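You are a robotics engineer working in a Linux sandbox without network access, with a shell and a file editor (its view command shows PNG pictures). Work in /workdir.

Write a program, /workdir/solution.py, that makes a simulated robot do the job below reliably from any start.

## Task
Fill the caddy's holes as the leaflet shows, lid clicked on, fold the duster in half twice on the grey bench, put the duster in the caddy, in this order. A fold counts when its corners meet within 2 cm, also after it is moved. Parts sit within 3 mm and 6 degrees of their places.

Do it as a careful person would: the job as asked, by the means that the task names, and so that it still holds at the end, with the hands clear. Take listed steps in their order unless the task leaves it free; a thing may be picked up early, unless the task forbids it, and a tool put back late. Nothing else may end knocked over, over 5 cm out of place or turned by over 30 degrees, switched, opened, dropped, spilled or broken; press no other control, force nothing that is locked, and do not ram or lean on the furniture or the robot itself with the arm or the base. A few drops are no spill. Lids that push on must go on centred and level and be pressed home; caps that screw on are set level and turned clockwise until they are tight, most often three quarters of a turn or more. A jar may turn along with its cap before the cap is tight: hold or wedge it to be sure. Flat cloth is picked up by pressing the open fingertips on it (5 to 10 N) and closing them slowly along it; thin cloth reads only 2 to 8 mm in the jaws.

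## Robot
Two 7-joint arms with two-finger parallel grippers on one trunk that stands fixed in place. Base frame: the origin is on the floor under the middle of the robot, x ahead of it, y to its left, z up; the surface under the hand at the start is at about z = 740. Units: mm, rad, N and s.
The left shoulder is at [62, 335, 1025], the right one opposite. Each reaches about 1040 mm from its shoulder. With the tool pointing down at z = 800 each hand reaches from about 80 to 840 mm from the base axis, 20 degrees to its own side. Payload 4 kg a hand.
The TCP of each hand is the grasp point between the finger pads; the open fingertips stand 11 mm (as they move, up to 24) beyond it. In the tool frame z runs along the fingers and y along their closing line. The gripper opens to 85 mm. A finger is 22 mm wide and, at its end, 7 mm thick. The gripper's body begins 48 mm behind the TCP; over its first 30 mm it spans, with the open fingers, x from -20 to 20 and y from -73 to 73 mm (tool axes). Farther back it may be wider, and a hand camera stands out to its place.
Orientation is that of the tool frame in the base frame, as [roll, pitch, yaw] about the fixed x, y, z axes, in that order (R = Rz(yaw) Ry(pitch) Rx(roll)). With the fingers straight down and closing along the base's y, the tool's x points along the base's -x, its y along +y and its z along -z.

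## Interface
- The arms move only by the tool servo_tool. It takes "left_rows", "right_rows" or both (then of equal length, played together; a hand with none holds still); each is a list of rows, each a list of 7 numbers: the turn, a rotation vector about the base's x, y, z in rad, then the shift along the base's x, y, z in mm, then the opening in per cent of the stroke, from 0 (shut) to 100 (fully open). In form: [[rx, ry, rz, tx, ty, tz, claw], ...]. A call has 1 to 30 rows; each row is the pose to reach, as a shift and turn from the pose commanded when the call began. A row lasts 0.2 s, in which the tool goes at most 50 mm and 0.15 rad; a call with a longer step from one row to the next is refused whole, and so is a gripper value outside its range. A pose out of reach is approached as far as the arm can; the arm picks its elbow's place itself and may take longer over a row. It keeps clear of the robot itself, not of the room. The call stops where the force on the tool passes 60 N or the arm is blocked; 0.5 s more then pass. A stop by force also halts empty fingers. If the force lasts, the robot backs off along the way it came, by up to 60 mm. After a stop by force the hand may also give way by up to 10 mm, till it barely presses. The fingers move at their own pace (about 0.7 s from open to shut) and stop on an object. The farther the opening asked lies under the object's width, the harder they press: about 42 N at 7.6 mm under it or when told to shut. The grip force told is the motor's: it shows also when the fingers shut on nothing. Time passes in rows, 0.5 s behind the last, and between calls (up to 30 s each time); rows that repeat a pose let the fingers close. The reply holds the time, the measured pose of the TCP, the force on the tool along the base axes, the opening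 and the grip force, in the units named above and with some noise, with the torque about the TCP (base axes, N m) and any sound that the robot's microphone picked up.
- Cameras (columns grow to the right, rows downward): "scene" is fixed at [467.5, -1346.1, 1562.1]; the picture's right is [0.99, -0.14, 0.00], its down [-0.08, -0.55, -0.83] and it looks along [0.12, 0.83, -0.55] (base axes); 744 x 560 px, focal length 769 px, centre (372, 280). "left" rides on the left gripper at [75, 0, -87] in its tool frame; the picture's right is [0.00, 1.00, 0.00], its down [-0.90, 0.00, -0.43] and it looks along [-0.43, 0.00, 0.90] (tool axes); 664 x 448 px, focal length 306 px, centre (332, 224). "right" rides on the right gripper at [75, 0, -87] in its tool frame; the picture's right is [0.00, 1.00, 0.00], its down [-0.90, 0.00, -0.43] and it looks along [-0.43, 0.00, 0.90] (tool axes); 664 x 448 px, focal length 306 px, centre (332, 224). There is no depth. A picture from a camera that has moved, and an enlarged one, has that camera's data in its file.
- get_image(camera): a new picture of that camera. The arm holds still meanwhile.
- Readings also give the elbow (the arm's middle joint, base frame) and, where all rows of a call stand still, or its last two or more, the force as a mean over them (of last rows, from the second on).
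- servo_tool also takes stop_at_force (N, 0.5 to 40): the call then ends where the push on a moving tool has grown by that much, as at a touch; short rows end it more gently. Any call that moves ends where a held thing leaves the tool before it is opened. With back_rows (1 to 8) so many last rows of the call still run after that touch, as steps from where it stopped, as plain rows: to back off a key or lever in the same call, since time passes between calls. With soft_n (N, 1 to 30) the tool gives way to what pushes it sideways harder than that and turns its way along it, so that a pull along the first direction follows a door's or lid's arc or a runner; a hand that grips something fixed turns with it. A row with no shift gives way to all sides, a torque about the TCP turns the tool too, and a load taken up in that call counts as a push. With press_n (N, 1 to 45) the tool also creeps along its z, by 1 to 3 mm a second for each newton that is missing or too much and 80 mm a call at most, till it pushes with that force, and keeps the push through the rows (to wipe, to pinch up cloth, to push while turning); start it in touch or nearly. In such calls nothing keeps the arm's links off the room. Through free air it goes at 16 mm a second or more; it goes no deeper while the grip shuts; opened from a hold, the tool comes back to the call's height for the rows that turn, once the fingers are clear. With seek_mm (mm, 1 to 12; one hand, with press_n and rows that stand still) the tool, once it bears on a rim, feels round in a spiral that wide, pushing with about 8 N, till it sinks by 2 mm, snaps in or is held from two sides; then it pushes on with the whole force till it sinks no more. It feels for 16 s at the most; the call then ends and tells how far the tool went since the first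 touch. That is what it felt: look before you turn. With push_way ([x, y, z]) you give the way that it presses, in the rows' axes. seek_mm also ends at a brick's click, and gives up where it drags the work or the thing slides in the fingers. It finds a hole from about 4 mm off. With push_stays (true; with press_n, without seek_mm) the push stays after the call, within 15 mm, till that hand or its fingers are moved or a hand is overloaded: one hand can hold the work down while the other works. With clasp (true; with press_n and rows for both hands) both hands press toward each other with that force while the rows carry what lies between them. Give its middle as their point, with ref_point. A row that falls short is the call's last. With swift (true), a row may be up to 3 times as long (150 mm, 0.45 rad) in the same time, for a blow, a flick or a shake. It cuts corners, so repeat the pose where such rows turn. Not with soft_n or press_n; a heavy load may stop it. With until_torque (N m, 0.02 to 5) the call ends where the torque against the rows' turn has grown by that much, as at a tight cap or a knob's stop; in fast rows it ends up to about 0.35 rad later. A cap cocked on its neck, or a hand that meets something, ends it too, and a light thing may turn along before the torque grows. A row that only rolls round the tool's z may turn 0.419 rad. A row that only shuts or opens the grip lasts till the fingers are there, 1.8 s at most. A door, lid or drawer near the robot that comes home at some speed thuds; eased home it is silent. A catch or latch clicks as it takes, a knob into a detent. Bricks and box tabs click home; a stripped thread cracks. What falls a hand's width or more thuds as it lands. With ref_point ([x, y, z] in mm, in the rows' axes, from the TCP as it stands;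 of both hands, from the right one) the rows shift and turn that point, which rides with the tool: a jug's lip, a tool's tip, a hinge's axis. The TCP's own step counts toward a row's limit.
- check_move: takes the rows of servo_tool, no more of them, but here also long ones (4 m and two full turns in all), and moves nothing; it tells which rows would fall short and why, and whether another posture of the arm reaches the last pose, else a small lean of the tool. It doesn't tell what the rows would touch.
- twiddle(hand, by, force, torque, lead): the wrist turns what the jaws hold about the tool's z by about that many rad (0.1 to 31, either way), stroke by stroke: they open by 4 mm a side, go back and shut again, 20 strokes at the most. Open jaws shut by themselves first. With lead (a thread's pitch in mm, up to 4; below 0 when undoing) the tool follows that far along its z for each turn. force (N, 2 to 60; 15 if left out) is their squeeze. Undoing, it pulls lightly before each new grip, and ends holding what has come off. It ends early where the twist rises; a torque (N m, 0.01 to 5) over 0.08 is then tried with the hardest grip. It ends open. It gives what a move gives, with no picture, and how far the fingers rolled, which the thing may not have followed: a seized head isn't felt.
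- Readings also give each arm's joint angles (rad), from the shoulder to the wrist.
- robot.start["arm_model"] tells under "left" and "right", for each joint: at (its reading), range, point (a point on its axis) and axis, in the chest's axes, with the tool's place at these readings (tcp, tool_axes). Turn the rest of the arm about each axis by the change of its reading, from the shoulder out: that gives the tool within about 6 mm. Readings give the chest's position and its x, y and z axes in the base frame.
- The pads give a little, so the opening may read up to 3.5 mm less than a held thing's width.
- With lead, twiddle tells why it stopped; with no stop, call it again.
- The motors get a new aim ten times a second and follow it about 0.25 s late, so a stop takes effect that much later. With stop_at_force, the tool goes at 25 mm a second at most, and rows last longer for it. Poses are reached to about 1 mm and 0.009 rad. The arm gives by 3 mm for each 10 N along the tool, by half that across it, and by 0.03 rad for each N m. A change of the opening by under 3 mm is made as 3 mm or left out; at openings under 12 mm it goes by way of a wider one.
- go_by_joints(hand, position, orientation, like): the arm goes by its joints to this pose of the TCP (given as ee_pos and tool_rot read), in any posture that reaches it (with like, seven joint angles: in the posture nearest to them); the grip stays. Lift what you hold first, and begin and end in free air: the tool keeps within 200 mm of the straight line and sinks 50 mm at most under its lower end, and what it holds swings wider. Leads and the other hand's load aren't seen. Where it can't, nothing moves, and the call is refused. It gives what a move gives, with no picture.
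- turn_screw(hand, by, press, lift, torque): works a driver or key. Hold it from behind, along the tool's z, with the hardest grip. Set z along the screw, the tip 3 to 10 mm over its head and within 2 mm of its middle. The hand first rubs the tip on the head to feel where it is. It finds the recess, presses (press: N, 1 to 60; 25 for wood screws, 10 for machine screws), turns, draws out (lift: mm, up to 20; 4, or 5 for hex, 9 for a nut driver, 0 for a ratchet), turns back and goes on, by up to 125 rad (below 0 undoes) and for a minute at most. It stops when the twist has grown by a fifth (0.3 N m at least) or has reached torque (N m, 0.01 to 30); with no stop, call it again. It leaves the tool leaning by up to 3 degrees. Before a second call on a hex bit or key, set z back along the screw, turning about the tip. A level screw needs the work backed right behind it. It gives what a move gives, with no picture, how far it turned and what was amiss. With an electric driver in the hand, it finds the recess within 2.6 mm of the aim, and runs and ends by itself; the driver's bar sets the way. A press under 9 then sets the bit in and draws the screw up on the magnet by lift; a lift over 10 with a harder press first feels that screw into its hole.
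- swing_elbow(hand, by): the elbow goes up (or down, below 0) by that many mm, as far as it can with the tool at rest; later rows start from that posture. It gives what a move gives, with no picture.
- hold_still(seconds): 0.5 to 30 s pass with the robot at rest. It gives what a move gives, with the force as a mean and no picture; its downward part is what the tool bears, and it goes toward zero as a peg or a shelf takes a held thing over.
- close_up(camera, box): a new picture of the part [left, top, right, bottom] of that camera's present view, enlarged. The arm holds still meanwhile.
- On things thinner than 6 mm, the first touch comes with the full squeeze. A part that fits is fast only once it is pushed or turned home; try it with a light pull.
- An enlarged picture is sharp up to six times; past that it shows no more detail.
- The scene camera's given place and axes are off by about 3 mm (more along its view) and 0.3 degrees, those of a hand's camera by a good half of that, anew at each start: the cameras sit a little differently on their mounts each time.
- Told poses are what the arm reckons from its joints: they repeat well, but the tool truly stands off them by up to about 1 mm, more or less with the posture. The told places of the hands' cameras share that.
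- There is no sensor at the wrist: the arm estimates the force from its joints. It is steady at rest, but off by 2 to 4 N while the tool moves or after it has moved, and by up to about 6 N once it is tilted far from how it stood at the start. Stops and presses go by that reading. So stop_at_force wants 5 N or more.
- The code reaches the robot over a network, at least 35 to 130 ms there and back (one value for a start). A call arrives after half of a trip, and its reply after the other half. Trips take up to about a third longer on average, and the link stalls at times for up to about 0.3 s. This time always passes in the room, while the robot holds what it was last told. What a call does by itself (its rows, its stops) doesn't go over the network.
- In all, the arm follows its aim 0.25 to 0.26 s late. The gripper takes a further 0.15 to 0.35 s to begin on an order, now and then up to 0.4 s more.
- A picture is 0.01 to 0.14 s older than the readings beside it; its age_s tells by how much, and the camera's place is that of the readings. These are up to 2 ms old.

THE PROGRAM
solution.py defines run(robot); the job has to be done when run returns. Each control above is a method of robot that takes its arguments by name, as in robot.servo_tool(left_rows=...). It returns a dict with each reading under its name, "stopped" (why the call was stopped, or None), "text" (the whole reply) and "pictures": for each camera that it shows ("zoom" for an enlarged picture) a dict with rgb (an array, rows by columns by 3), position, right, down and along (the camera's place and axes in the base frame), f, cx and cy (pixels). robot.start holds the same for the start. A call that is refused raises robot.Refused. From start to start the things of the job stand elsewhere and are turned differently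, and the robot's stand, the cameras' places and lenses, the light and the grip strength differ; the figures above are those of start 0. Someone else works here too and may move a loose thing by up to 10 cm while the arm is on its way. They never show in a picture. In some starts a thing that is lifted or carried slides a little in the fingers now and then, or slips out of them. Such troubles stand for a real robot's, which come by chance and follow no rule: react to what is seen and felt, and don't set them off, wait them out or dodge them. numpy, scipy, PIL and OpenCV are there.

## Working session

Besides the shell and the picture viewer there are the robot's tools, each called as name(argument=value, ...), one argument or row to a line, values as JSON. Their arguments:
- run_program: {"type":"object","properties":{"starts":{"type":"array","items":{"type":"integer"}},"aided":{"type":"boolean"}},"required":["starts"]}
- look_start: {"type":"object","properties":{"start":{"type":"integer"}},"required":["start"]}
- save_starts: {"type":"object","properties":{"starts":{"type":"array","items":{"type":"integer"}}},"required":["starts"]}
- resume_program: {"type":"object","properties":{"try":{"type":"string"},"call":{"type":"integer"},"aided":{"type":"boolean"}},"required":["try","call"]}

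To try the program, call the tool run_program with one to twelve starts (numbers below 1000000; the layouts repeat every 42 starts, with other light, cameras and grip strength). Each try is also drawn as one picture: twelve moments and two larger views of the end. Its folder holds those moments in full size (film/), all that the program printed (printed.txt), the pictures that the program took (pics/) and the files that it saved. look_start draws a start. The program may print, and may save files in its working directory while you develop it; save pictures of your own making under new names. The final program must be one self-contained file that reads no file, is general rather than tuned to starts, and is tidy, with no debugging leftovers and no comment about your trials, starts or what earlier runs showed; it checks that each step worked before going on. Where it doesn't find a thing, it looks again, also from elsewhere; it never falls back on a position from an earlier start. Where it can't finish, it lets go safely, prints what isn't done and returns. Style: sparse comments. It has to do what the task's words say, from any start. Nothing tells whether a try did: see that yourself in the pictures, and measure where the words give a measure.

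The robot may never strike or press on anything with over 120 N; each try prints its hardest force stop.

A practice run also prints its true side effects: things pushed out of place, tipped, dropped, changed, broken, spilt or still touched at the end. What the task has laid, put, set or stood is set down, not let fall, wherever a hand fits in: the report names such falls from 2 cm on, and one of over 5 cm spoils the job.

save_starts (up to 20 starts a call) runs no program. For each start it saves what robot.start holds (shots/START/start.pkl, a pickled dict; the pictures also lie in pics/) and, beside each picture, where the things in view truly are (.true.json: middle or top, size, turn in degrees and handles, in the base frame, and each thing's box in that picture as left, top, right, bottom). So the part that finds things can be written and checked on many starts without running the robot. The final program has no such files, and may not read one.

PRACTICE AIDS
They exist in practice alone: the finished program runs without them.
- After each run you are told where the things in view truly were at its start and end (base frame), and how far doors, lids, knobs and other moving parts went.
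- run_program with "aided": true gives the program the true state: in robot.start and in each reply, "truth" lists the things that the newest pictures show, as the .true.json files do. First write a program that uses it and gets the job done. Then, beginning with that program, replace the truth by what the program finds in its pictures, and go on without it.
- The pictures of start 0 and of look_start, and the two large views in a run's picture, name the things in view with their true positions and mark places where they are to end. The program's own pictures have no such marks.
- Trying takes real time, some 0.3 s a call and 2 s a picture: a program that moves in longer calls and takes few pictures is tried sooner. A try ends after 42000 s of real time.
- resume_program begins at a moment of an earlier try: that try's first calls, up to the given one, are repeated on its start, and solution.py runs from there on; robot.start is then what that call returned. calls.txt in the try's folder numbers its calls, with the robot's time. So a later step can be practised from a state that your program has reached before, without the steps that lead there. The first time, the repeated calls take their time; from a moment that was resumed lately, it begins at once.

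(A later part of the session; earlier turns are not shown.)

run_program(
  starts=[300,301,302,303,304,305,306,307,308,309,310,311],
  aided=true,
)

```text
start 300: the program ran to its end; ended at 187 s after 115 calls; force stops 0; side effects: none; picture: runs/101_start300/film.png
truly, at the start (base frame, mm): wooden caddy middle [544.0, -472.0, 757.0], turned -138.0 degrees; blue polish can middle [639.0, -86.0, 761.0], turned -46.0 degrees; white lime stick middle [558.0, -36.0, 768.0], turned -86.0 degrees; red rouge bar middle [445.0, 159.0, 771.0], turned 41.0 degrees; dabbing brush middle [457.0, 225.0, 781.0], turned -139.0 degrees; can lid middle [477.0, 288.0, 745.0], turned 11.0 degrees; duster middle [643.0, 153.0, 757.0], its own corners [[673.0, 258.0, 741.0], [668.0, 159.0, 741.0], [592.0, 7.0, 741.0], [685.0, 153.0, 762.0]], 22% lying open; grey bench top [675.0, -130.0, 740.0], turned -90.0 degrees; caddy top [572.0, -504.0, 746.0], turned -138.0 degrees
truly, at the end (base frame, mm): wooden caddy middle [544.0, -473.0, 757.0], turned -138.0 degrees; blue polish can middle [524.0, -339.0, 767.0], turned -80.0 degrees; white lime stick middle [476.0, -383.0, 774.0], turned -75.0 degrees; red rouge bar middle [438.0, -417.0, 777.0], turned 42.0 degrees; dabbing brush middle [402.0, -448.0, 787.0], turned -142.0 degrees; can lid middle [524.0, -339.0, 786.0], turned 8.0 degrees; duster middle [643.0, 153.0, 757.0], its own corners [[673.0, 258.0, 741.0], [668.0, 159.0, 741.0], [592.0, 7.0, 741.0], [685.0, 153.0, 762.0]], 22% lying open; caddy top [572.0, -504.0, 746.0], turned -138.0 degrees
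5

start 301: the program ran to its end; ended at 199 s after 123 calls; force stops 0; side effects: none; picture: runs/101_start301/film.png
truly, at the start (base frame, mm): wooden caddy middle [493.0, -414.0, 757.0], turned -164.0 degrees; blue polish can middle [334.0, 116.0, 761.0], turned 107.0 degrees; white lime stick middle [461.0, -137.0, 768.0], turned -14.0 degrees; red rouge bar middle [380.0, 276.0, 771.0], turned -34.0 degrees; dabbing brush middle [376.0, -99.0, 781.0], turned -1.0 degrees; can lid middle [369.0, 415.0, 745.0], turned 121.0 degrees; duster middle [570.0, 265.0, 757.0], its own corners [[623.0, 346.0, 741.0], [584.0, 273.0, 741.0], [461.0, 146.0, 741.0], [591.0, 267.0, 779.0]], 21% lying open; grey bench top [625.0, -30.0, 740.0], turned -90.0 degrees; caddy top [505.0, -454.0, 746.0], turned -164.0 degrees
truly, at the end (base frame, mm): wooden caddy middle [493.0, -414.0, 757.0], turned -164.0 degrees; blue polish can middle [532.0, -285.0, 767.0], turned 16.0 degrees; white lime stick middle [470.0, -303.0, 774.0], turned -19.0 degrees; red rouge bar middle [420.0, -317.0, 777.0], turned -74.0 degrees; dabbing brush middle [375.0, -330.0, 787.0], turned -15.0 degrees; can lid middle [532.0, -285.0, 786.0], turned -89.0 degrees; duster middle [570.0, 265.0, 757.0], its own corners [[623.0, 346.0, 741.0], [584.0, 273.0, 741.0], [461.0, 146.0, 741.0], [591.0, 267.0, 779.0]], 21% lying open; grey bench top [625.0, -30.0, 740.0], turned -90.0 degrees; caddy top [505.0, -454.0, 746.0], turned -164.0 degrees
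5

start 302: the program ran to its end; ended at 170 s after 114 calls; force stops 0; side effects: none; picture: runs/101_start302/film.png
truly, at the start (base frame, mm): wooden caddy middle [673.0, -374.0, 757.0], turned -180.0 degrees; blue polish can middle [559.0, 162.0, 761.0], turned -110.0 degrees; white lime stick middle [607.0, -133.0, 768.0], turned -119.0 degrees; red rouge bar middle [453.0, 275.0, 771.0], turned -61.0 degrees; dabbing brush middle [571.0, 250.0, 781.0], turned -39.0 degrees; can lid middle [460.0, 192.0, 745.0], turned 54.0 degrees; duster middle [729.0, 212.0, 756.0], its own corners [[771.0, 301.0, 741.0], [754.0, 225.0, 741.0], [745.0, 74.0, 741.0], [690.0, 184.0, 768.0]], 27% lying open; grey bench top [775.0, -80.0, 740.0], turned -90.0 degrees; caddy top [673.0, -416.0, 746.0], turned -180.0 degrees
truly, at the end (base frame, mm): wooden caddy middle [673.0, -374.0, 757.0], turned -180.0 degrees; blue polish can middle [747.0, -261.0, 767.0], turned -110.0 degrees; white lime stick middle [680.0, -262.0, 774.0], turned -134.0 degrees; red rouge bar middle [630.0, -262.0, 777.0], turned -89.0 degrees; dabbing brush middle [582.0, -261.0, 788.0], turned -112.0 degrees; can lid middle [747.0, -261.0, 786.0], turned -6.0 degrees; duster middle [729.0, 212.0, 756.0], its own corners [[771.0, 301.0, 741.0], [754.0, 225.0, 741.0], [745.0, 74.0, 741.0], [690.0, 184.0, 768.0]], 27% lying open; grey bench top [775.0, -80.0, 740.0], turned -90.0 degrees; caddy top [673.0, -416.0, 746.0], turned -180.0 degrees
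5

start 303: the program ran to its end; ended at 196 s after 117 calls; force stops 0; side effects: none; picture: runs/101_start303/film.png
truly, at the start (base frame, mm): wooden caddy middle [483.0, -251.0, 757.0], turned -87.0 degrees; blue polish can middle [348.0, 57.0, 761.0], turned -163.0 degrees; white lime stick middle [497.0, -37.0, 768.0], turned 73.0 degrees; red rouge bar middle [359.0, 214.0, 771.0], turned 29.0 degrees; dabbing brush middle [322.0, 408.0, 781.0], turned 83.0 degrees; can lid middle [352.0, 298.0, 745.0], turned -135.0 degrees; duster middle [532.0, 301.0, 761.0], its own corners [[612.0, 407.0, 741.0], [559.0, 329.0, 741.0], [394.0, 231.0, 741.0], [544.0, 284.0, 760.0]], 23% lying open; grey bench top [575.0, -30.0, 740.0], turned -90.0 degrees; caddy top [525.0, -249.0, 746.0], turned -87.0 degrees; leaflet middle [817.0, -118.0, 873.0], turned -91.0 degrees
truly, at the end (base frame, mm): wooden caddy middle [483.0, -251.0, 757.0], turned -87.0 degrees; blue polish can middle [365.0, -184.0, 767.0], turned -159.0 degrees; white lime stick middle [369.0, -249.0, 774.0], turned 136.0 degrees; red rouge bar middle [372.0, -301.0, 777.0], turned 93.0 degrees; dabbing brush middle [375.0, -347.0, 787.0], turned 148.0 degrees; can lid middle [365.0, -184.0, 786.0], turned -116.0 degrees; duster middle [532.0, 301.0, 761.0], its own corners [[612.0, 407.0, 741.0], [559.0, 329.0, 741.0], [394.0, 231.0, 741.0], [544.0, 284.0, 760.0]], 23% lying open; grey bench top [575.0, -30.0, 740.0], turned -90.0 degrees
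5

start 304: the program ran to its end; ended at 207 s after 121 calls; force stops 0; side effects: none; picture: runs/101_start304/film.png
truly, at the start (base frame, mm): wooden caddy middle [654.0, -453.0, 757.0], turned 87.0 degrees; blue polish can middle [428.0, 384.0, 761.0], turned -20.0 degrees; white lime stick middle [541.0, -124.0, 768.0], turned 54.0 degrees; red rouge bar middle [452.0, 267.0, 771.0], turned -149.0 degrees; dabbing brush middle [408.0, 97.0, 781.0], turned -88.0 degrees; can lid middle [499.0, 82.0, 745.0], turned 154.0 degrees; duster middle [650.0, 277.0, 759.0], its own corners [[697.0, 363.0, 741.0], [665.0, 270.0, 741.0], [554.0, 155.0, 741.0], [669.0, 221.0, 750.0]], 23% lying open; grey bench top [675.0, -30.0, 740.0], turned -90.0 degrees; caddy top [612.0, -450.0, 746.0], turned 87.0 degrees; leaflet middle [837.0, -85.0, 873.0], turned -77.0 degrees
truly, at the end (base frame, mm): wooden caddy middle [654.0, -452.0, 757.0], turned 87.0 degrees; blue polish can middle [762.0, -532.0, 767.0], turned -112.0 degrees; white lime stick middle [767.0, -466.0, 774.0], turned -9.0 degrees; red rouge bar middle [769.0, -415.0, 777.0], turned 177.0 degrees; dabbing brush middle [771.0, -368.0, 788.0], turned 178.0 degrees; can lid middle [762.0, -532.0, 786.0], turned 105.0 degrees; duster middle [650.0, 277.0, 759.0], its own corners [[697.0, 363.0, 741.0], [665.0, 270.0, 741.0], [554.0, 155.0, 741.0], [669.0, 221.0, 750.0]], 23% lying open; grey bench top [675.0, -30.0, 740.0], turned -90.0 degrees; caddy top [612.0, -450.0, 746.0], turned 87.0 degrees
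5

start 305: the program ran to its end; ended at 206 s after 119 calls; force stops 0; side effects: none; picture: runs/101_start305/film.png
truly, at the start (base frame, mm): wooden caddy middle [623.0, -336.0, 757.0], turned -152.0 degrees; blue polish can middle [489.0, 292.0, 761.0], turned -112.0 degrees; white lime stick middle [608.0, 70.0, 768.0], turned -74.0 degrees; red rouge bar middle [627.0, 180.0, 771.0], turned 127.0 degrees; dabbing brush middle [608.0, -61.0, 781.0], turned 82.0 degrees; can lid middle [528.0, 115.0, 745.0], turned 37.0 degrees; duster middle [718.0, 151.0, 758.0], its own corners [[773.0, 247.0, 741.0], [733.0, 174.0, 740.0], [662.0, 22.0, 741.0], [628.0, 80.0, 741.0]], 25% lying open; grey bench top [775.0, -130.0, 740.0], turned -90.0 degrees; caddy top [643.0, -373.0, 746.0], turned -152.0 degrees
truly, at the end (base frame, mm): wooden caddy middle [623.0, -337.0, 757.0], turned -152.0 degrees; blue polish can middle [635.0, -203.0, 767.0], turned -114.0 degrees; white lime stick middle [577.0, -234.0, 774.0], turned -75.0 degrees; red rouge bar middle [532.0, -258.0, 777.0], turned 118.0 degrees; dabbing brush middle [490.0, -281.0, 788.0], turned 79.0 degrees; can lid middle [635.0, -203.0, 786.0], turned 35.0 degrees; duster middle [718.0, 151.0, 758.0], its own corners [[773.0, 247.0, 741.0], [733.0, 174.0, 740.0], [662.0, 22.0, 741.0], [628.0, 80.0, 741.0]], 25% lying open; grey bench top [775.0, -130.0, 740.0], turned -90.0 degrees; caddy top [643.0, -374.0, 746.0], turned -152.0 degrees
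5

start 306: the program ran to its end; ended at 184 s after 116 calls; force stops 0; side effects: none; picture: runs/101_start306/film.png
truly, at the start (base frame, mm): wooden caddy middle [506.0, -410.0, 757.0], turned -80.0 degrees; blue polish can middle [457.0, -204.0, 761.0], turned -56.0 degrees; white lime stick middle [524.0, -107.0, 768.0], turned 125.0 degrees; red rouge bar middle [450.0, 48.0, 771.0], turned 20.0 degrees; dabbing brush middle [466.0, -106.0, 781.0], turned 159.0 degrees; can lid middle [442.0, 174.0, 745.0], turned -17.0 degrees; duster middle [612.0, 96.0, 759.0], its own corners [[605.0, 183.0, 741.0], [619.0, 101.0, 741.0], [616.0, -64.0, 741.0], [657.0, 104.0, 741.0]], 21% lying open; grey bench top [625.0, -180.0, 740.0], turned -90.0 degrees; caddy top [547.0, -403.0, 746.0], turned -80.0 degrees
truly, at the end (base frame, mm): wooden caddy middle [505.0, -411.0, 757.0], turned -80.0 degrees; blue polish can middle [381.0, -357.0, 767.0], turned -76.0 degrees; white lime stick middle [392.0, -421.0, 774.0], turned 14.0 degrees; red rouge bar middle [401.0, -473.0, 777.0], turned -81.0 degrees; dabbing brush middle [409.0, -519.0, 788.0], turned 49.0 degrees; can lid middle [381.0, -357.0, 786.0], turned -161.0 degrees; duster middle [612.0, 96.0, 759.0], its own corners [[605.0, 183.0, 741.0], [619.0, 101.0, 741.0], [616.0, -64.0, 741.0], [657.0, 104.0, 741.0]], 21% lying open; grey bench top [625.0, -180.0, 740.0], turned -90.0 degrees
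5

start 307: the program ran to its end; ended at 244 s after 150 calls; force stops 0; side effects: none; picture: runs/101_start307/film.png
truly, at the start (base frame, mm): wooden caddy middle [542.0, -440.0, 757.0], turned -173.0 degrees; blue polish can middle [554.0, -23.0, 761.0], turned 65.0 degrees; white lime stick middle [631.0, -215.0, 768.0], turned 44.0 degrees; red rouge bar middle [515.0, 222.0, 771.0], turned -7.0 degrees; dabbing brush middle [598.0, -130.0, 781.0], turned 124.0 degrees; can lid middle [455.0, 336.0, 745.0], turned 67.0 degrees; duster middle [690.0, 265.0, 760.0], its own corners [[700.0, 367.0, 741.0], [730.0, 275.0, 741.0], [707.0, 113.0, 741.0], [611.0, 240.0, 761.0]], 24% lying open; grey bench top [725.0, -80.0, 740.0], turned -90.0 degrees; caddy top [547.0, -481.0, 746.0], turned -173.0 degrees
truly, at the end (base frame, mm): wooden caddy middle [540.0, -439.0, 757.0], turned -173.0 degrees; blue polish can middle [600.0, -318.0, 767.0], turned -1.0 degrees; white lime stick middle [534.0, -326.0, 774.0], turned 36.0 degrees; red rouge bar middle [484.0, -332.0, 777.0], turned -173.0 degrees; dabbing brush middle [436.0, -338.0, 787.0], turned 115.0 degrees; can lid middle [600.0, -318.0, 786.0], turned 45.0 degrees; duster middle [690.0, 265.0, 760.0], its own corners [[700.0, 367.0, 741.0], [730.0, 275.0, 741.0], [707.0, 113.0, 741.0], [611.0, 240.0, 761.0]], 24% lying open; grey bench top [725.0, -80.0, 740.0], turned -90.0 degrees; caddy top [545.0, -481.0, 746.0], turned -173.0 degrees
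5

start 308: the program ran to its end; ended at 233 s after 132 calls; force stops 0; side effects: none; picture: runs/101_start308/film.png
truly, at the start (base frame, mm): wooden caddy middle [673.0, -301.0, 757.0], turned -29.0 degrees; blue polish can middle [566.0, 11.0, 761.0], turned -174.0 degrees; white lime stick middle [529.0, 217.0, 768.0], turned 162.0 degrees; red rouge bar middle [537.0, 144.0, 771.0], turned -138.0 degrees; dabbing brush middle [505.0, 410.0, 781.0], turned -103.0 degrees; can lid middle [606.0, 344.0, 745.0], turned -16.0 degrees; duster middle [758.0, 218.0, 762.0], its own corners [[774.0, 319.0, 741.0], [752.0, 232.0, 740.0], [689.0, 83.0, 741.0], [817.0, 168.0, 741.0]], 23% lying open; grey bench top [775.0, -30.0, 740.0], turned -90.0 degrees; caddy top [694.0, -264.0, 746.0], turned -29.0 degrees
truly, at the end (base frame, mm): wooden caddy middle [673.0, -301.0, 757.0], turned -29.0 degrees; blue polish can middle [552.0, -363.0, 767.0], turned 170.0 degrees; white lime stick middle [611.0, -396.0, 774.0], turned 72.0 degrees; red rouge bar middle [656.0, -420.0, 777.0], turned 150.0 degrees; dabbing brush middle [695.0, -443.0, 788.0], turned 136.0 degrees; can lid middle [552.0, -363.0, 786.0], turned -1.0 degrees; duster middle [758.0, 218.0, 762.0], its own corners [[774.0, 319.0, 741.0], [752.0, 232.0, 740.0], [689.0, 83.0, 741.0], [817.0, 168.0, 741.0]], 23% lying open; grey bench top [775.0, -30.0, 740.0], turned -90.0 degrees; caddy top [694.0, -264.0, 746.0], turned -29.0 degrees
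5

start 309: the program ran to its end; ended at 232 s after 139 calls; force stops 0; side effects: none; picture: runs/101_start309/film.png
truly, at the start (base frame, mm): wooden caddy middle [711.0, -285.0, 757.0], turned 107.0 degrees; blue polish can middle [606.0, 177.0, 761.0], turned -13.0 degrees; white lime stick middle [623.0, 297.0, 768.0], turned 151.0 degrees; red rouge bar middle [525.0, 37.0, 771.0], turned 115.0 degrees; dabbing brush middle [618.0, 101.0, 781.0], turned -45.0 degrees; can lid middle [792.0, -13.0, 745.0], turned 76.0 degrees; duster middle [773.0, 145.0, 757.0], its own corners [[785.0, 247.0, 741.0], [784.0, 153.0, 741.0], [763.0, 9.0, 741.0], [742.0, 53.0, 749.0]], 20% lying open; grey bench top [825.0, -130.0, 740.0], turned -90.0 degrees; caddy top [671.0, -297.0, 746.0], turned 107.0 degrees
truly, at the end (base frame, mm): wooden caddy middle [711.0, -285.0, 757.0], turned 107.0 degrees; blue polish can middle [841.0, -321.0, 767.0], turned -85.0 degrees; white lime stick middle [821.0, -259.0, 774.0], turned 76.0 degrees; red rouge bar middle [806.0, -210.0, 777.0], turned 18.0 degrees; dabbing brush middle [792.0, -165.0, 788.0], turned -103.0 degrees; can lid middle [841.0, -321.0, 786.0], turned -27.0 degrees; duster middle [773.0, 145.0, 757.0], its own corners [[785.0, 247.0, 741.0], [784.0, 153.0, 741.0], [763.0, 9.0, 741.0], [743.0, 53.0, 749.0]], 20% lying open; grey bench top [825.0, -130.0, 740.0], turned -90.0 degrees; caddy top [671.0, -297.0, 746.0], turned 107.0 degrees
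5

start 310: the program ran to its end; ended at 191 s after 115 calls; force stops 0; side effects: none; picture: runs/101_start310/film.png
truly, at the start (base frame, mm): wooden caddy middle [566.0, -431.0, 757.0], turned 87.0 degrees; blue polish can middle [686.0, -219.0, 761.0], turned -88.0 degrees; white lime stick middle [539.0, -215.0, 768.0], turned -133.0 degrees; red rouge bar middle [455.0, 84.0, 771.0], turned -31.0 degrees; dabbing brush middle [474.0, -45.0, 781.0], turned -177.0 degrees; can lid middle [477.0, 266.0, 745.0], turned 28.0 degrees; duster middle [556.0, 157.0, 759.0], its own corners [[597.0, 254.0, 749.0], [560.0, 171.0, 741.0], [486.0, 25.0, 741.0], [577.0, 106.0, 742.0]], 22% lying open; grey bench top [675.0, -130.0, 740.0], turned -90.0 degrees; caddy top [524.0, -429.0, 746.0], turned 87.0 degrees
truly, at the end (base frame, mm): wooden caddy middle [566.0, -431.0, 757.0], turned 87.0 degrees; blue polish can middle [674.0, -510.0, 767.0], turned -122.0 degrees; white lime stick middle [679.0, -445.0, 774.0], turned 120.0 degrees; red rouge bar middle [681.0, -394.0, 777.0], turned -93.0 degrees; dabbing brush middle [683.0, -348.0, 787.0], turned -120.0 degrees; can lid middle [674.0, -510.0, 786.0], turned -108.0 degrees; duster middle [556.0, 157.0, 759.0], its own corners [[597.0, 254.0, 749.0], [560.0, 171.0, 741.0], [486.0, 25.0, 741.0], [577.0, 106.0, 742.0]], 22% lying open; grey bench top [675.0, -130.0, 740.0], turned -90.0 degrees; caddy top [524.0, -429.0, 746.0], turned 87.0 degrees
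5

start 311: the program crashed; ended at 347 s after 192 calls; force stops 0; side effects: pk lid on the floor; picture: runs/101_start311/film.png
truly, at the start (base frame, mm): wooden caddy middle [595.0, -285.0, 757.0], turned 177.0 degrees; blue polish can middle [519.0, 440.0, 761.0], turned -55.0 degrees; white lime stick middle [376.0, 152.0, 768.0], turned 30.0 degrees; red rouge bar middle [368.0, 205.0, 771.0], turned -139.0 degrees; dabbing brush middle [515.0, 1.0, 781.0], turned -146.0 degrees; can lid middle [448.0, 311.0, 745.0], turned -87.0 degrees; duster middle [644.0, 241.0, 759.0], its own corners [[700.0, 327.0, 741.0], [651.0, 257.0, 741.0], [561.0, 107.0, 741.0], [703.0, 194.0, 741.0]], 23% lying open; grey bench top [675.0, -30.0, 740.0], turned -90.0 degrees; caddy top [593.0, -327.0, 746.0], turned 177.0 degrees; leaflet middle [868.0, -40.0, 873.0], turned -82.0 degrees
truly, at the end (base frame, mm): wooden caddy middle [595.0, -285.0, 757.0], turned 177.0 degrees; blue polish can middle [675.0, -175.0, 767.0], turned -159.0 degrees; white lime stick middle [376.0, 153.0, 768.0], turned 31.0 degrees; red rouge bar middle [368.0, 205.0, 771.0], turned -139.0 degrees; dabbing brush middle [515.0, 1.0, 781.0], turned -146.0 degrees; duster middle [644.0, 241.0, 759.0], its own corners [[700.0, 327.0, 741.0], [651.0, 257.0, 741.0], [561.0, 107.0, 741.0], [703.0, 194.0, 741.0]], 23% lying open; grey bench top [675.0, -30.0, 740.0], turned -90.0 degrees; caddy top [592.0, -327.0, 746.0], turned 177.0 degrees
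Traceback (most recent call last):
  File "solution.py", line 7, in run
    f=Filler(place); f.fill()
                     ~~~~~~^^
  File "/workdir/src/d_parts.py", line 535, in fill
    self.fit(name)
    ~~~~~~~~^^^^^^
  File "/workdir/src/d_parts.py", line 515, in fit
    self.place.seek_part(name, self.lost_at, self.empty)
    ~~~~~~~~~~~~~~~~~~~~^^^^^^^^^^^^^^^^^^^^^^^^^^^^^^^^
  File "/workdir/src/c_world.py", line 410, in seek_part
    raise Failed(f"the {name} was not found")
<run_path>.Failed: the lid was not found
```

```bash
cd /workdir && grep -v "spot lid" runs/101_start311/notes.txt | cut -c1-220 | sed -n 14,70p; sed -n 38,62p runs/101_start311/trace.txt | cut -c1-260
```

```text
[19 t38]   >> heard: thud | stopped in row 7 (left hand): the held thing left the tool; the commanded pose is now the measured one
[19 t38] TROUBLE the load left the fingers
[22 t40] caddy [ 595.1 -283.1    3.1] 0.65
[26 t44] spot can False [500.3 442.6   0. ] 0.59
[26 t44] spot can True [671.7 209.4   5.2] 0.22
[26 t44] plan can [3.6 inf] left True
[29 t50] upturned? 0.60 0.52 [0.] False
[29 t50] sight can [501.2 443.2   0. ] 0.60 [0.85 0.57 0.  ]
[33 t57] grip can 51.10 21.50 [-0.38 -0.27  0.55]
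[37 t66] slide can -1.00 0.00 0.60 TRUE(tool) [ 0.7 -0.4 -1.2] tilt 1 pitch 0.4
[38 t66] block can [-0.66 -1.59 -0.18  0.52] 0.69 [0.69]
[41 t72] entry can [ 0.77  0.61 -5.07] [ 3.1 -1.4 -0.3]
[42 t73] home can [0.27 0.61 0.13] [ 2.9 -1.7  0.8]
[44 t77] seated? can (767.0, 0)
[45 t77] sight can [ 674.8 -175.4    3.1] 0.64 [0.41 0.35 0.  ]
[45 t77] plan lid [3.07 1.32] right True
[48 t88] sight lid [447.7 310.7   0. ] 0.63 [ 1.97 -0.04  0.  ]
[52 t94] grip lid 53.30 18.60 [0.41 0.77 0.4 ]
[54 t96]   >> stopped in row 5 (right hand): the held thing left the tool; the commanded pose is now the measured one
[54 t96] TROUBLE the load left the fingers
[57 t101] caddy [ 594.  -283.     3.1] 0.68
[61 t107] plan lid [3.32 1.64] right True
[64 t117] sight lid [422.6 367.7   0. ] 0.67 [0.66 0.85 0.  ]
[68 t124] grip lid 52.60 21.70 [-1.13 -0.55 -0.4 ]
[71 t132] slide lid 2.00 0.00 0.50 TRUE(tool) [-2.6 -0.1  1.3] tilt 177 pitch 0.4
[72 t132] rim [-0.51 -0.73] 0.72
[76 t139] entry lid [ 0.91 -0.02  2.15] [-2.1 -1.7 14.5]
[78 t156]   >> the right tool went since the first touch: [-0.1, 0.5, -0.8]
[78 t156] home lid [0.91 0.28 8.65] [2.3 1.3 8.9]
[78 t156] TROUBLE the lid did not go into its hole
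[80 t161]   >> heard: thud | stopped in row 13 (right hand): the held thing left the tool; the commanded pose is now the measured one
[82 t164] caddy [ 594.2 -282.9    3.1] 0.65
[86 t170] plan lid [2.04 0.13] right True
[88 t174] sight lid [398.7 -76.8   0. ] 0.58 [-0.78  0.25  0.  ]
[92 t181] grip lid 53.30 22.60 [-0.29  0.15  0.49]
[94 t186]   >> heard: thud | stopped in row 15 (right hand): the held thing left the tool; the commanded pose is now the measured one
[94 t186] TROUBLE the load left the fingers
[97 t190] caddy [ 593.5 -282.9    3.1] 0.68
[101 t196] plan lid [2.04 0.12] right True
[103 t200] sight lid [391.1 -46.    0. ] 0.59 [0.58 0.19 0.  ]
[107 t206] grip lid 53.30 21.80 [0.57 0.77 0.49]
[109 t215]   >> heard: thud | stopped in row 23 (right hand): the held thing left the tool; the commanded pose is now the measured one
[109 t215] TROUBLE the load left the fingers
[110 t216]   >> heard: thud
[113 t222] caddy [ 593.5 -282.7    3.1] 0.67
[126 t242] plan lid [3.57 0.11] right True
[129 t251] sight lid [364.8 139.4   0. ] 0.15 [18.3   4.76  0.  ]
[129 t251] TROUBLE the lid is not where it was
[131 t253] sight lid [364.2 144.3   0. ] 0.17 [17.74  9.68  0.  ]
[133 t257] caddy [ 593.8 -282.8    3.1] 0.67
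38 t66.2 (106s) close_up {'camera': 'left', 'box': [121, 25, 540, 308]}  
39 t68.0 (108s) servo_tool {'left_rows': 4} l [ 671.1 -171.7  859.5] hd-48 lean[ 15. -17.] w51.1 F[ 2.1 -0.9 -1.4] J[ 0.6  1.1 -0.1  0.8  0.1  0.9  0.2]  C[[700, 327, 741], [651, 257, 741], [561, 107, 741], [703, 194, 741]] 
40 t70.8 (111s) servo_tool {'left_rows': 5, 'stop_at_force': 12} l [ 670.7 -172.   807.6] hd-48 lean[ 15. -17.] w51.1 F[ 1.6 -2.2 -0.4] J[ 0.6  1.1 -0.1  0.8  0.1  0.8  0.2]  C[[700, 327, 741], [651, 257, 741], [561, 107, 741], [703, 194, 741]] 
41 t72.2 (113s) servo_tool {'left_rows': 4} l [ 671.5 -171.1  798.7] hd-48 lean[ 15. -17.] w51.1 F[ 3.1 -1.4 -0.3] J[ 0.6  1.1 -0.1  0.8  0.1  0.8  0.2]  C[[700, 327, 741], [651, 257, 741], [561, 107, 741], [703, 194, 741]] 
42 t73.4 (114s) servo_tool {'left_rows': 3} l [ 671.  -171.1  787.9] hd-48 lean[ 15. -17.] w51.1 F[ 2.9 -1.7  0.8] J[ 0.6  1.2 -0.1  0.8  0.1  0.8  0.2]  C[[700, 327, 741], [651, 257, 741], [561, 107, 741], [703, 194, 741]] 
43 t75.5 (116s) servo_tool {'left_rows': 5} l [ 671.  -171.2  787.9] hd-48 lean[ 15. -17.] w78.8 F[ 2.8 -1.8  0.7] J[ 0.6  1.2 -0.1  0.8  0.1  0.8  0.2]  C[[700, 327, 741], [651, 257, 741], [561, 107, 741], [703, 194, 741]] 
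44 t77.1 (117s) servo_tool {'left_rows': 5} l [ 671.  -171.2  841.9] hd-48 lean[ 15. -17.] w78.8 F[ 1.5 -2.  -0.1] J[ 0.6  1.1 -0.1  0.8  0.1  0.9  0.2]  C[[700, 327, 741], [651, 257, 741], [561, 107, 741], [703, 194, 741]] 
45 t77.1 (117s) close_up {'camera': 'left', 'box': [195, 166, 470, 351]}  
46 t82.5 (121s) servo_tool {'left_rows': 21} l [385.  510.2 950.2] hd0 lean[-0. -0.] w85.3 F[ 1.6 -1.1  0.7] J[-0.4  0.3  0.1  1.9 -0.   1.   0.5]  C[[700, 327, 741], [651, 257, 741], [561, 107, 741], [703, 194, 741]] 
47 t87.8 (125s) servo_tool {'right_rows': 23} r [441.9 304.1 810.7] hd60 lean[12. 20.] w76.3 F[ 1.1  0.9 -0.2] J[ 1.   1.  -0.1  1.1  0.2  0.6 -0.1]  C[[700, 327, 741], [651, 257, 741], [561, 107, 741], [703, 194, 741]] 
48 t87.8 (128s) close_up {'camera': 'right', 'box': [188, 161, 473, 353]}  
49 t88.8 (129s) servo_tool {'right_rows': 1} r [444.5 305.2 796.4] hd60 lean[12. 20.] w76.3 F[ 0.8 -0.4  0.3] J[ 1.   1.  -0.1  1.1  0.2  0.6 -0.1]  C[[700, 327, 741], [651, 257, 741], [561, 107, 741], [703, 194, 741]] 
50 t90.6 (130s) servo_tool {'right_rows': 3, 'stop_at_force': 12} r [443.6 302.9 762.3] hd60 lean[11. 20.] w76.0 F[ 2.3 -1.4  0.2] J[ 1.   1.1 -0.1  1.1  0.2  0.6 -0.1]  C[[700, 327, 741], [651, 257, 741], [561, 107, 741], [703, 194, 741]] 
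51 t91.4 (131s) servo_tool {'right_rows': 1} r [444.4 304.7 763.8] hd60 lean[11. 20.] w76.3 F[ 0.   0.5 -1.9] J[ 1.   1.1 -0.1  1.1  0.2  0.6 -0.1]  C[[700, 327, 741], [651, 257, 741], [561, 107, 741], [703, 194, 741]] 
52 t93.5 (133s) servo_tool {'right_rows': 6} r [444.5 305.1 764.2] hd60 lean[12. 20.] w53.3 F[2.2 0.8 0.1] J[ 1.   1.1 -0.1  1.1  0.2  0.5 -0.1]  C[[700, 327, 741], [651, 257, 741], [561, 107, 741], [703, 194, 741]] 
53 t94.5 (134s) servo_tool {'right_rows': 2} r [444.3 305.4 790.4] hd60 lean[12. 20.] w53.3 F[ 1.7 -1.   0.3] J[ 1.   1.  -0.1  1.1  0.2  0.6 -0.1]  C[[700, 327, 741], [651, 257, 741], [561, 107, 741], [703, 194, 741]] 
54 t96.3 (137s) servo_tool {'right_rows': 27} r [440.8 283.4 861.3] hd58 lean[12. 20.] w43.9 F[ 0.7  0.  -0.6] J[ 0.9  0.9 -0.2  1.2  0.2  0.7 -0.1]  C[[700, 327, 741], [651, 257, 741], [561, 107, 741], [703, 194, 741]] stopped in row 5 (right hand): the held 
55 t97.0 (137s) servo_tool {'right_rows': 1} r [440.7 283.3 861.2] hd58 lean[12. 19.] w43.9 F[ 1.  -1.2  1.5] J[ 0.9  0.9 -0.2  1.2  0.2  0.7 -0.1]  C[[700, 327, 741], [651, 257, 741], [561, 107, 741], [703, 194, 741]] 
56 t101.3 (140s) servo_tool {'right_rows': 18} r [ 554.2 -334.2 1059.2] hd51 lean[7. 9.] w85.3 F[ 0.7  0.7 -0.7] J[-0.3  0.4 -0.3  1.4 -0.1  1.3  1. ]  C[[700, 327, 741], [651, 257, 741], [561, 107, 741], [703, 194, 741]] 
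57 t101.3 (140s) get_image {'camera': 'right'}  
58 t103.8 (142s) servo_tool {'left_rows': 7} l [ 431.9  284.2 1013.1] hd-7 lean[0. 0.] w85.3 F[ 0.7 -0.5 -0.6] J[ 0.   0.2 -0.1  1.7  0.   1.2 -0. ]  C[[700, 327, 741], [651, 257, 741], [561, 107, 741], [703, 194, 741]] 
59 t103.8 (143s) get_image {'camera': 'left'}  
60 t107.2 (145s) servo_tool {'left_rows': 13} l [ 458.3  213.7 1033.6] hd-76 lean[-4. 14.] w85.3 F[ 1.5 -0.5  0. ] J[ 0.2  0.4 -0.3  1.4  0.3  1.5  0.8]  C[[700, 327, 741], [651, 257, 741], [561, 107, 741], [703, 194, 741]] 
61 t107.2 (145s) get_image {'camera': 'left'}  
62 t111.4 (149s) servo_tool {'left_rows': 15} l [385.4 511.  950. ] hd-0 lean[ 0. -0.] w85.3 F[ 1.3 -2.5  0. ] J[-0.4  0.3  0.1  1.9 -0.   1.   0.5]  C[[700, 327, 741], [651, 257, 741], [561, 107, 741], [703, 194, 741]] 
```

```bash
cd /workdir && sed -n 1,330p src/d_parts.py
```

```text
PITCHES = (0.0, 0.2, -0.2, 0.4, -0.35, 0.6)
CAN_TOP = CADDY_FLOOR + 42
LID_SEAT = CADDY_FLOOR + 34.5
HOVER = 56.0
PAD_MIDDLE = 12 * UP


def grip_point(name, pose, axes):
    """Where the TCP is when it holds a part that rests in this pose."""
    width, height, depth = GRIPS[name]
    above_ground = width / 2 if is_lying(pose[1]) else height
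    depth = min(depth, (above_ground - 1.5 - 9 * abs(axes[2, 0])) / -axes[2, 2])
    return pose[0] + height * pose[1][:, 2] - (fingertip(width) - depth) * axes[:, 2]


def headroom(name, axes):
    """How far a hand rises from its grip to be clear of a part."""
    return (GRIPS[name][0] / 2 if is_lying(axes) else SIZES[name][1] - GRIPS[name][1]) + 42


def lowest_tip(axes, width):
    """From the TCP to where the fingertips first touch a level thing."""
    return axes @ [-7 * np.sign(round(axes[2, 0], 1)), 0, fingertip(width)]


def heading_of(axes):
    return bearing(across(axes[:, 1]))


def slipped(hold, axes, slid, tilt):
    """A hold after the part has slid down and tipped between the pads."""
    spin = turn(np.multiply.outer(tilt, [0, 1, 0]))
    origin = hold[0] - np.multiply.outer(slid, axes[2]) - PAD_MIDDLE
    return PAD_MIDDLE + (spin @ origin[..., None])[..., 0], spin @ hold[1]


def cheapest(options):
    best = min(options, key=lambda option: option[0], default=None)
    if best is None:
        raise Failed("the arms have no way to do it")
    return best


class Filler:
    """Puts the parts into the caddy. A hold is a part's pose in the tool frame."""

    def __init__(self, place):
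        self.place, self.rig = place, place.rig
        self.hand = self.part = self.hold = self.source = self.lost_at = None
        self.fell = self.upside_down = False
        self.empty, self.drawn, self.fitted, self.tilt = [], [], set(), 0.0

    def seat(self, name):
        if name == "lid":
            return at(self.place.parts["can"][0], LID_SEAT), turn(self.place.caddy[2] * UP)
        return at(out_of(self.place.caddy, HOLES[name]), CADDY_FLOOR), turn(self.place.caddy[2] * UP)

    def stance(self, hand, name, pose, pitch, turns=None, seated=False):
        """The cost and the tool axes of the best way to hold a part in this pose, headed by one of turns from its yaw."""
        place = self.place
        outward, yaw = bearing(pose[0] - SHOULDER[hand]), row_of(name, *pose)[2]
        balls = hand_balls(GRIPS[name][0] + (10 if seated else 22))
        parked = placed(hand_balls(STROKE), *PARK[OTHER[hand]])
        options = [(math.inf, None)]
        for swing in turns or np.arange(0, 6.28, math.pi / (2 if name == "bar" else 12)):
            axes = tool_axes(yaw + swing, pitch)
            pos = grip_point(name, pose, axes)
            effort = max(strain(hand, pos, axes), strain(hand, at(pos, 890), axes))
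            if effort >= 1:
                continue
            swept = np.concatenate([placed(balls, pos + z * UP, axes) for z in (0, 25, 60)])
            room = place.clearance(swept, (name, "can") if pose[0][2] > BLOCK_TOP + 12 else (name,), parked)
            if room > 1.5:
                cost = 1.5 * effort ** 2 + 0.15 * abs(wrap(yaw + swing - outward)) + max(0, 12 - room) / 5
                options.append((cost + max(0, 10 - place.heap_distance(swept)) / 6 + 0.3 * seated * abs(math.sin(swing)), axes))
        return cheapest(options)

    def carry_plan(self, hand, name, source, goal, seated=False, turns=None, pitches=PITCHES, tip_by=0.0):
        """The cheapest (cost, hand, axes to pick with, axes to put down with) between two poses."""
        best = (math.inf, hand, None, None)
        for pitch in pitches:
            if 3 * abs(pitch) < best[0]:
                cost, pick = self.stance(hand, name, source, pitch, turns)
                if cost < math.inf:
                    more, put = self.stance(hand, name, goal, pitch + tip_by, None if tip_by else turns, seated)
                    best = cheapest([best, (cost + more + 3 * abs(pitch), hand, pick, put)])
        return best

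    def free_spots(self, name):
        """Free places on the bench that both hands get at, the best first."""
        place = self.place
        spots = lattice(np.arange(320, 700, 20), np.arange(-260, 460, 20), [BENCH_Z])
        room = place.room_on_bench(spots) + 25
        for other, (origin, _) in place.parts.items():
            if other != name:
                room = np.minimum(room, np.linalg.norm(spots[:, :2] - origin[:2], axis=1) - SIZES[other][0])
        if len(place.heap):
            room = np.minimum(room, np.linalg.norm(spots[:, None, :2] - place.heap, axis=2).min(1))
        far = np.max([np.linalg.norm(spots[:, :2] - SHOULDER[hand][:2], axis=1) for hand in HANDS], 0)
        cost = np.maximum(far - 600, 0) / 60 + np.maximum(130 - room, 0) / 30 + np.abs(spots[:, 1]) / 400
        return spots[room > 65][np.argsort(cost[room > 65])]

    def ways_onward(self, name):
        """Plans that take a standing part to its seat, or to where the other hand gets it."""
        source, seat = self.place.parts[name], self.seat(name)
        plans = [(*self.carry_plan(hand, name, source, seat, True), None) for hand in HANDS]
        if cheapest(plans)[0] > 4:
            for spot, hand in itertools.product(self.free_spots(name)[:12:6], HANDS):
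                last = nearer_hand(seat[0])
                goal = spot, turn(bearing(spot - SHOULDER[last]) * UP)
                cost, *first = self.carry_plan(hand, name, source, goal)
                if cost < math.inf and norm(spot - source[0]) > 40:
                    plans.append((cost + 2 + self.carry_plan(last, name, goal, seat, True)[0], *first, goal))
        return plans

    def ways_upright(self, name, source, spots):
        plans = []
        for spot, hand in itertools.product(spots, HANDS):
            upright = spot, turn(bearing(spot - SHOULDER[hand]) * UP)
            for swing, pitches, tip_by in ((math.pi, (0.9, 1.05), -math.pi / 2), (0.0, (-0.55, -0.7), math.pi / 2)):
                plans.append((*self.carry_plan(hand, name, source, upright, False, [swing], pitches, tip_by), upright))
        return plans

    def ways_up(self, name):
        """Plans that stand a lying part up, or else lay it where that can be done."""
        source, spots = self.place.parts[name], self.free_spots(name)
        spots = np.r_[spots[:24:8], spots[40:160:40]]
        plans = self.ways_upright(name, source, spots[:3])
        if cheapest(plans)[0] > 9:
            plans += self.ways_upright(name, source, spots[3:])
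            for spot, hand, (swing, yaw) in itertools.product(spots, HANDS, ((math.pi, math.pi), (0.0, 1.9), (0.0, -1.9))):
                laid = pose_of(resting(name, self.place.ground, True), at(spot, bearing(spot - SHOULDER[hand]) + yaw))
                cost, *rest = self.carry_plan(hand, name, source, laid, False, [swing])
                if cost < math.inf:
                    plans.append((cost + 6 + cheapest(self.ways_upright(name, laid, spots[:1]))[0], *rest, laid))
        return plans

    def way_loose(self, name):
        """The hand, its pose and the stroke with which shut fingertips draw a part away from what hems it in."""
        place, pose = self.place, self.place.parts[name]
        row, own = row_of(name, *pose), part_balls(name, *pose)
        top = at(row, place.ground(row) + (GRIPS[name][0] if is_lying(pose[1]) else SIZES[name][1]))
        homeward = unit(at((450, 0), top[2]) - top)

        def gain(out):
            tried = sum(max(0, 10 - norm((top + 25 * out)[:2] - spot) / 4) for spot in self.drawn)
            return min(place.clearance(placed(own, 25 * out, np.eye(3)), [name]), 40) + 8 * out @ homeward - tried

        out = max((at(way(row[2] + swing), 0) for swing in np.arange(0, 6.28, math.pi / 4)), key=gain)
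        options = []
        for hand, swing, pitch, beyond in itertools.product(HANDS, np.arange(0, 6.28, math.pi / 4), PITCHES + (0.85,), (11, 7, 3, -1)):
            axes = tool_axes(row[2] + swing, pitch)
            pos = top - 2.3 * UP - beyond * out - lowest_tip(axes, 0)
            effort = max(strain(hand, pos, axes), strain(hand, pos + 45 * UP, axes))
            if effort < 1:
                stroke = (16 + 2 * beyond) * out
                swept = np.concatenate([placed(hand_balls(0), pos + step, axes) for step in (0, stroke, 45 * UP)])
                if place.clearance(swept, [name]) > 0:
                    options.append((effort + abs(pitch) - beyond / 3, hand, pos, axes, stroke))
        return cheapest(options)[1:]

    def draw_loose(self, name):
        place, rig, spot = self.place, self.rig, row_of(name, *self.place.parts[name])[:2]
        place.overlook(spot, 260)
        if not self.sight(nearer_hand(spot), name) or sum(norm(spot - other) < 4 for other in self.drawn) > 1:
            raise Failed(f"no hand can take the {name}")
        hand, pos, axes, stroke = self.way_loose(name)
        self.hand, self.part = hand, name
        self.drawn.append(spot)
        place.park(OTHER[hand])
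        place.travel(hand, pos + 45 * UP, axes, claw=0)
        rig.move(hand, pos + 8 * UP, axes, speed=60, stop_at_force=12)
        rig.move(hand, pos, axes, speed=15, stop_at_force=12)
        note("rake", name, pos, stroke, rig.pos(hand) - pos, rig.force(hand))
        rig.move(hand, pos + stroke, axes, speed=20, stop_at_force=20)
        rig.shift(hand, 60 * UP, speed=60)
        self.lost_at = place.parts.pop(name)[0]

    def sight(self, hand, name, seated=False):
        """Looks closely at a resting part and takes its exact place."""
        place = self.place
        origin, axes = place.parts[name]
        lying, known = is_lying(axes), row_of(name, origin, axes)
        view = self.rig.peer(hand, origin + SIZES[name][1] * 0.6 * axes[:, 2], 55).without([], place.heap)
        poses = resting(name, place.ground, True) if lying else standing(origin[2])
        spin = 0.04 if lying else 0.07 * (name == "bar")
        rows = lattice(np.arange(-15, 16, 2.5), np.arange(-15, 16, 2.5), np.arange(-12, 13, 3) * spin if spin else [0])
        row, score = search(SHAPES[name].above(BLOCK_TOP - origin[2] if seated else -1), [view], poses, known + rows, (1, 1, spin), 1.5, 0.4, 2)
        if name == "can" and self.fell and not lying and not seated:
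            other, match = search(UPTURNED_BASE, [view], poses, known + rows, (1, 1, 0), 1.5, 0.4, 2)
            self.upside_down = match > 0.3 and (score < 0.27 or UPTURNED_LABEL.tone_score([view], *poses(other[None]))[0] > 0.6)
            note("upturned?", score, match, UPTURNED_LABEL.tone_score([view], *poses(other[None])), self.upside_down)
            row, score = (other, match) if self.upside_down else (row, score)
        note("sight", name, row, score, row - known)
        found = score > (0.2 if seated else 0.27)
        if found:
            place.parts[name] = pose_of(poses, row)
        return found

    def settle(self, hand, pos, axes):
        """Takes out what is left between the hand and a pose."""
        rig = self.rig
        if norm(rig.pos(hand) - pos) > 0.35 or Rotation.from_matrix(rig.axes(hand) @ axes.T).magnitude() > 0.006:
            rig.move(hand, pos, axes, speed=40)

    def come_over(self, hand, name, pose, axes):
        above = grip_point(name, pose, axes) + headroom(name, pose[1]) * UP
        self.place.travel(hand, above, axes, claw=min(GRIPS[name][0] + 22, STROKE))

    def grasp(self, hand, name, pose, axes):
        rig, pos = self.rig, grip_point(name, pose, axes)
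        rig.move(hand, at(pos, rig.pos(hand)[2] - 15), axes)
        rig.move(hand, pos, axes, speed=60, stop_at_force=12)
        if rig.pos(hand)[2] > pos[2] + 4:
            raise Failed(f"the fingers met something at the {name}")
        self.settle(hand, pos, axes)
        rig.jaws({hand: GRIPS[name][0] - 10}, 4)
        note("grip", name, rig.width(hand), rig.state[hand + "_finger_force"], rig.pos(hand) - pos)
        self.check_grip(name)

    def pick(self, hand, name, axes):
        place, rig, planned = self.place, self.rig, self.place.parts[name]
        self.come_over(hand, name, planned, axes)
        if not self.sight(hand, name):
            raise Failed(f"the {name} is not where it was")
        pose = place.parts[name]
        axes = pose[1] @ planned[1].T @ axes
        self.grasp(hand, name, pose, axes)
        del place.parts[name]
        self.source, self.tilt = (pose, axes), 0.0
        self.hold = rig.axes(hand).T @ (pose[0] - rig.pos(hand)) * [1, 0, 1], axes.T @ pose[1]
        rig.shift(hand, 26 * UP, speed=80)

    def check_grip(self, name):
        if not self.rig.is_loaded(self.hand) or self.rig.width(self.hand) > GRIPS[name][0] + (6 if name == "brush" else 2.5):
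            raise Failed(f"the {name} is not in the jaws")

    def held_pose(self, hand):
        return self.rig.pos(hand) + self.rig.axes(hand) @ self.hold[0], self.rig.axes(hand) @ self.hold[1]

    def carry(self, hand, name, origin, axes):
        """Brings the held part to a place and makes up for how it has moved in the fingers; gives the hand's axes."""
        rig, height = self.rig, SIZES[name][1]
        self.check_grip(name)
        axes = axes @ hinge(1, -self.tilt)
        load = np.concatenate([part_balls(name, self.hold[0] - sunk * axes[2], self.hold[1]) for sunk in (0, height / 4)])
        self.place.travel(hand, origin - axes @ self.hold[0], axes, load=load)
        self.check_grip(name)
        slid, tilt = self.sight_hold(hand, name)
        if slid or tilt:
            self.hold, self.tilt, axes = slipped(self.hold, axes, slid, tilt), self.tilt + tilt, axes @ hinge(1, -tilt)
            rig.reach({hand: [(origin - axes @ self.hold[0], axes)]}, speed=60)
        return axes

    def sight_hold(self, hand, name):
        """How far the held part has slid down and tipped in the fingers."""
        pos, axes, height = self.rig.pos(hand), self.rig.axes(hand), SIZES[name][1]
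        origin, own = self.held_pose(hand)
        view = self.rig.peer(hand, origin + 0.6 * height * own[:, 2], 50)
        view.open = np.ones_like(view.open)
        tilts = [0] if name in ("can", "lid") else np.arange(-11, 12) * 0.04
        slid, tilt, x, y = lattice(np.arange(-4, 0.55 * height, 1), tilts, (-1, 0, 1), (-0.6, 0, 0.6)).T
        origins, turned = slipped(self.hold, axes, slid, tilt)
        poses = pos + (origins + np.c_[x, y, 0 * x]) @ axes.T, axes @ turned
        scores = SHAPES[name].edge_score([view], *poses, 0.5) * (1 + SHAPES[name].tone_score([view], *poses))
        moved = (slid > 2) | (np.abs(tilt) > 0.05)
        best = np.argmax(scores * (1 - 0.08 * moved - 0.004 * np.abs(slid) - 0.5 * np.abs(tilt) - 0.02 * np.abs(x)))
        note("slide", name, slid[best], tilt[best], scores[best] / 2, true_hold(self.rig, hand, name, origin, own))
        return moved[best] * max(slid[best], 0), tilt[best] * (abs(tilt[best]) > 0.05)

    def sight_caddy(self, hand, name, held):
        """Takes the caddy's exact place from a close view of its holes."""
        place = self.place
        view = self.rig.peer(hand, at(self.seat(name)[0], BLOCK_TOP), 95).without([held] + place.hulls())
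        shape = block_shape(PARTS[PARTS.index(name):])
        hole = at(HOLES[name], 0)
        poses = standing(lambda rows: BENCH_Z + rows[:, 3], pivot=hole)
        start = np.array([*out_of(place.caddy, hole)[:2], place.caddy[2], 0])
        rows = start + lattice(np.arange(-12, 13, 3), np.arange(-12, 13, 3), (-0.04, 0, 0.04), [0])
        matches = [search(shape, [view], poses, some, (1, 1, 0.01, 1), 2, 0.5, 2) for some in (start[None], rows)]
        row, score = max(matches, key=lambda match: match[1])
        note("block", name, (row - start) * [1, 1, 57.3, 1], score, shape.edge_score([view], *poses(row[None]), 0.5))
        if score < 0.2 or shape.edge_score([view], *poses(row[None]), 0.5)[0] < 0.48 or abs(row[3]) > 5:
            raise Failed("the caddy is not where it was")
        place.set_caddy(at(pose_of(poses, row)[0], row[2]))

    def sight_can(self, hand, held):
        origin, axes = self.seat("can")
        view = self.rig.peer(hand, at(origin, CAN_TOP), 55).without([held])
        rim = Shape([(25, 0), (25, 1)]).ring(25, 0, 60, 1).spot("cream", [(8, 0, -4), (0, 12, -4), (0, -12, -4)])
        rows = at(origin, 0) + lattice(np.arange(-12, 13, 2), np.arange(-12, 13, 2), [0])
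        row, score = search(rim, [view], standing(CAN_TOP), rows, (1, 1, 0), 1.2, 0.4, 1)
        note("rim", row[:2] - origin[:2], score)
        if score < 0.3:
            raise Failed("the open can is not where it was")
        self.place.parts["can"] = at(row, origin[2]), axes

    def hover_offset(self, name, axes):
        """From its target to where a held part leaves the camera a free view of it."""
        radius, height = SIZES[name]
        ahead, eye = at(way(heading_of(axes)), 0), axes @ (CAMERA_AT - self.hold[0])
        hidden = max(radius + (radius - eye @ ahead) * (HOVER + z) / (eye[2] - z) for z in (0, height))
        return HOVER * UP - (hidden + radius + 8) * ahead

    def insert(self, hand, name, axes):
        place, rig = self.place, self.rig
        planned = place.caddy[2]
        mouth = CAN_TOP if name == "lid" else BLOCK_TOP
        axes = self.carry(hand, name, at(self.seat(name)[0], mouth) + self.hover_offset(name, axes), axes)
        held = part_hull(name, *self.held_pose(hand), 3)
        if name == "lid":
            self.sight_can(hand, held)
        else:
            self.sight_caddy(hand, name, held)
        axes, seat = turn((place.caddy[2] - planned) * UP) @ axes, self.seat(name)
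        home = seat[0] - axes @ self.hold[0]
        entry = home + (mouth - seat[0][2]) * UP
        rig.move(hand, at(home, rig.pos(hand)[2]), axes, speed=90)
        rig.move(hand, entry + 4 * UP, axes, speed=60, stop_at_force=12)
        self.check_grip(name)
        if rig.pos(hand)[2] > entry[2] + 8:
            raise Failed(f"the {name} met something on its way down")
        self.settle(hand, entry + 4 * UP, axes)
        rig.sounds = ""
        rig.move(hand, entry - 6 * UP, axes, speed=15)
        on_rim = rig.pos(hand)[2] > entry[2] - 2.7
        note("entry", name, rig.pos(hand) - entry, rig.force(hand))
        self.check_grip(name)
        if on_rim:
            rig.shift(hand, 3 * UP)
```

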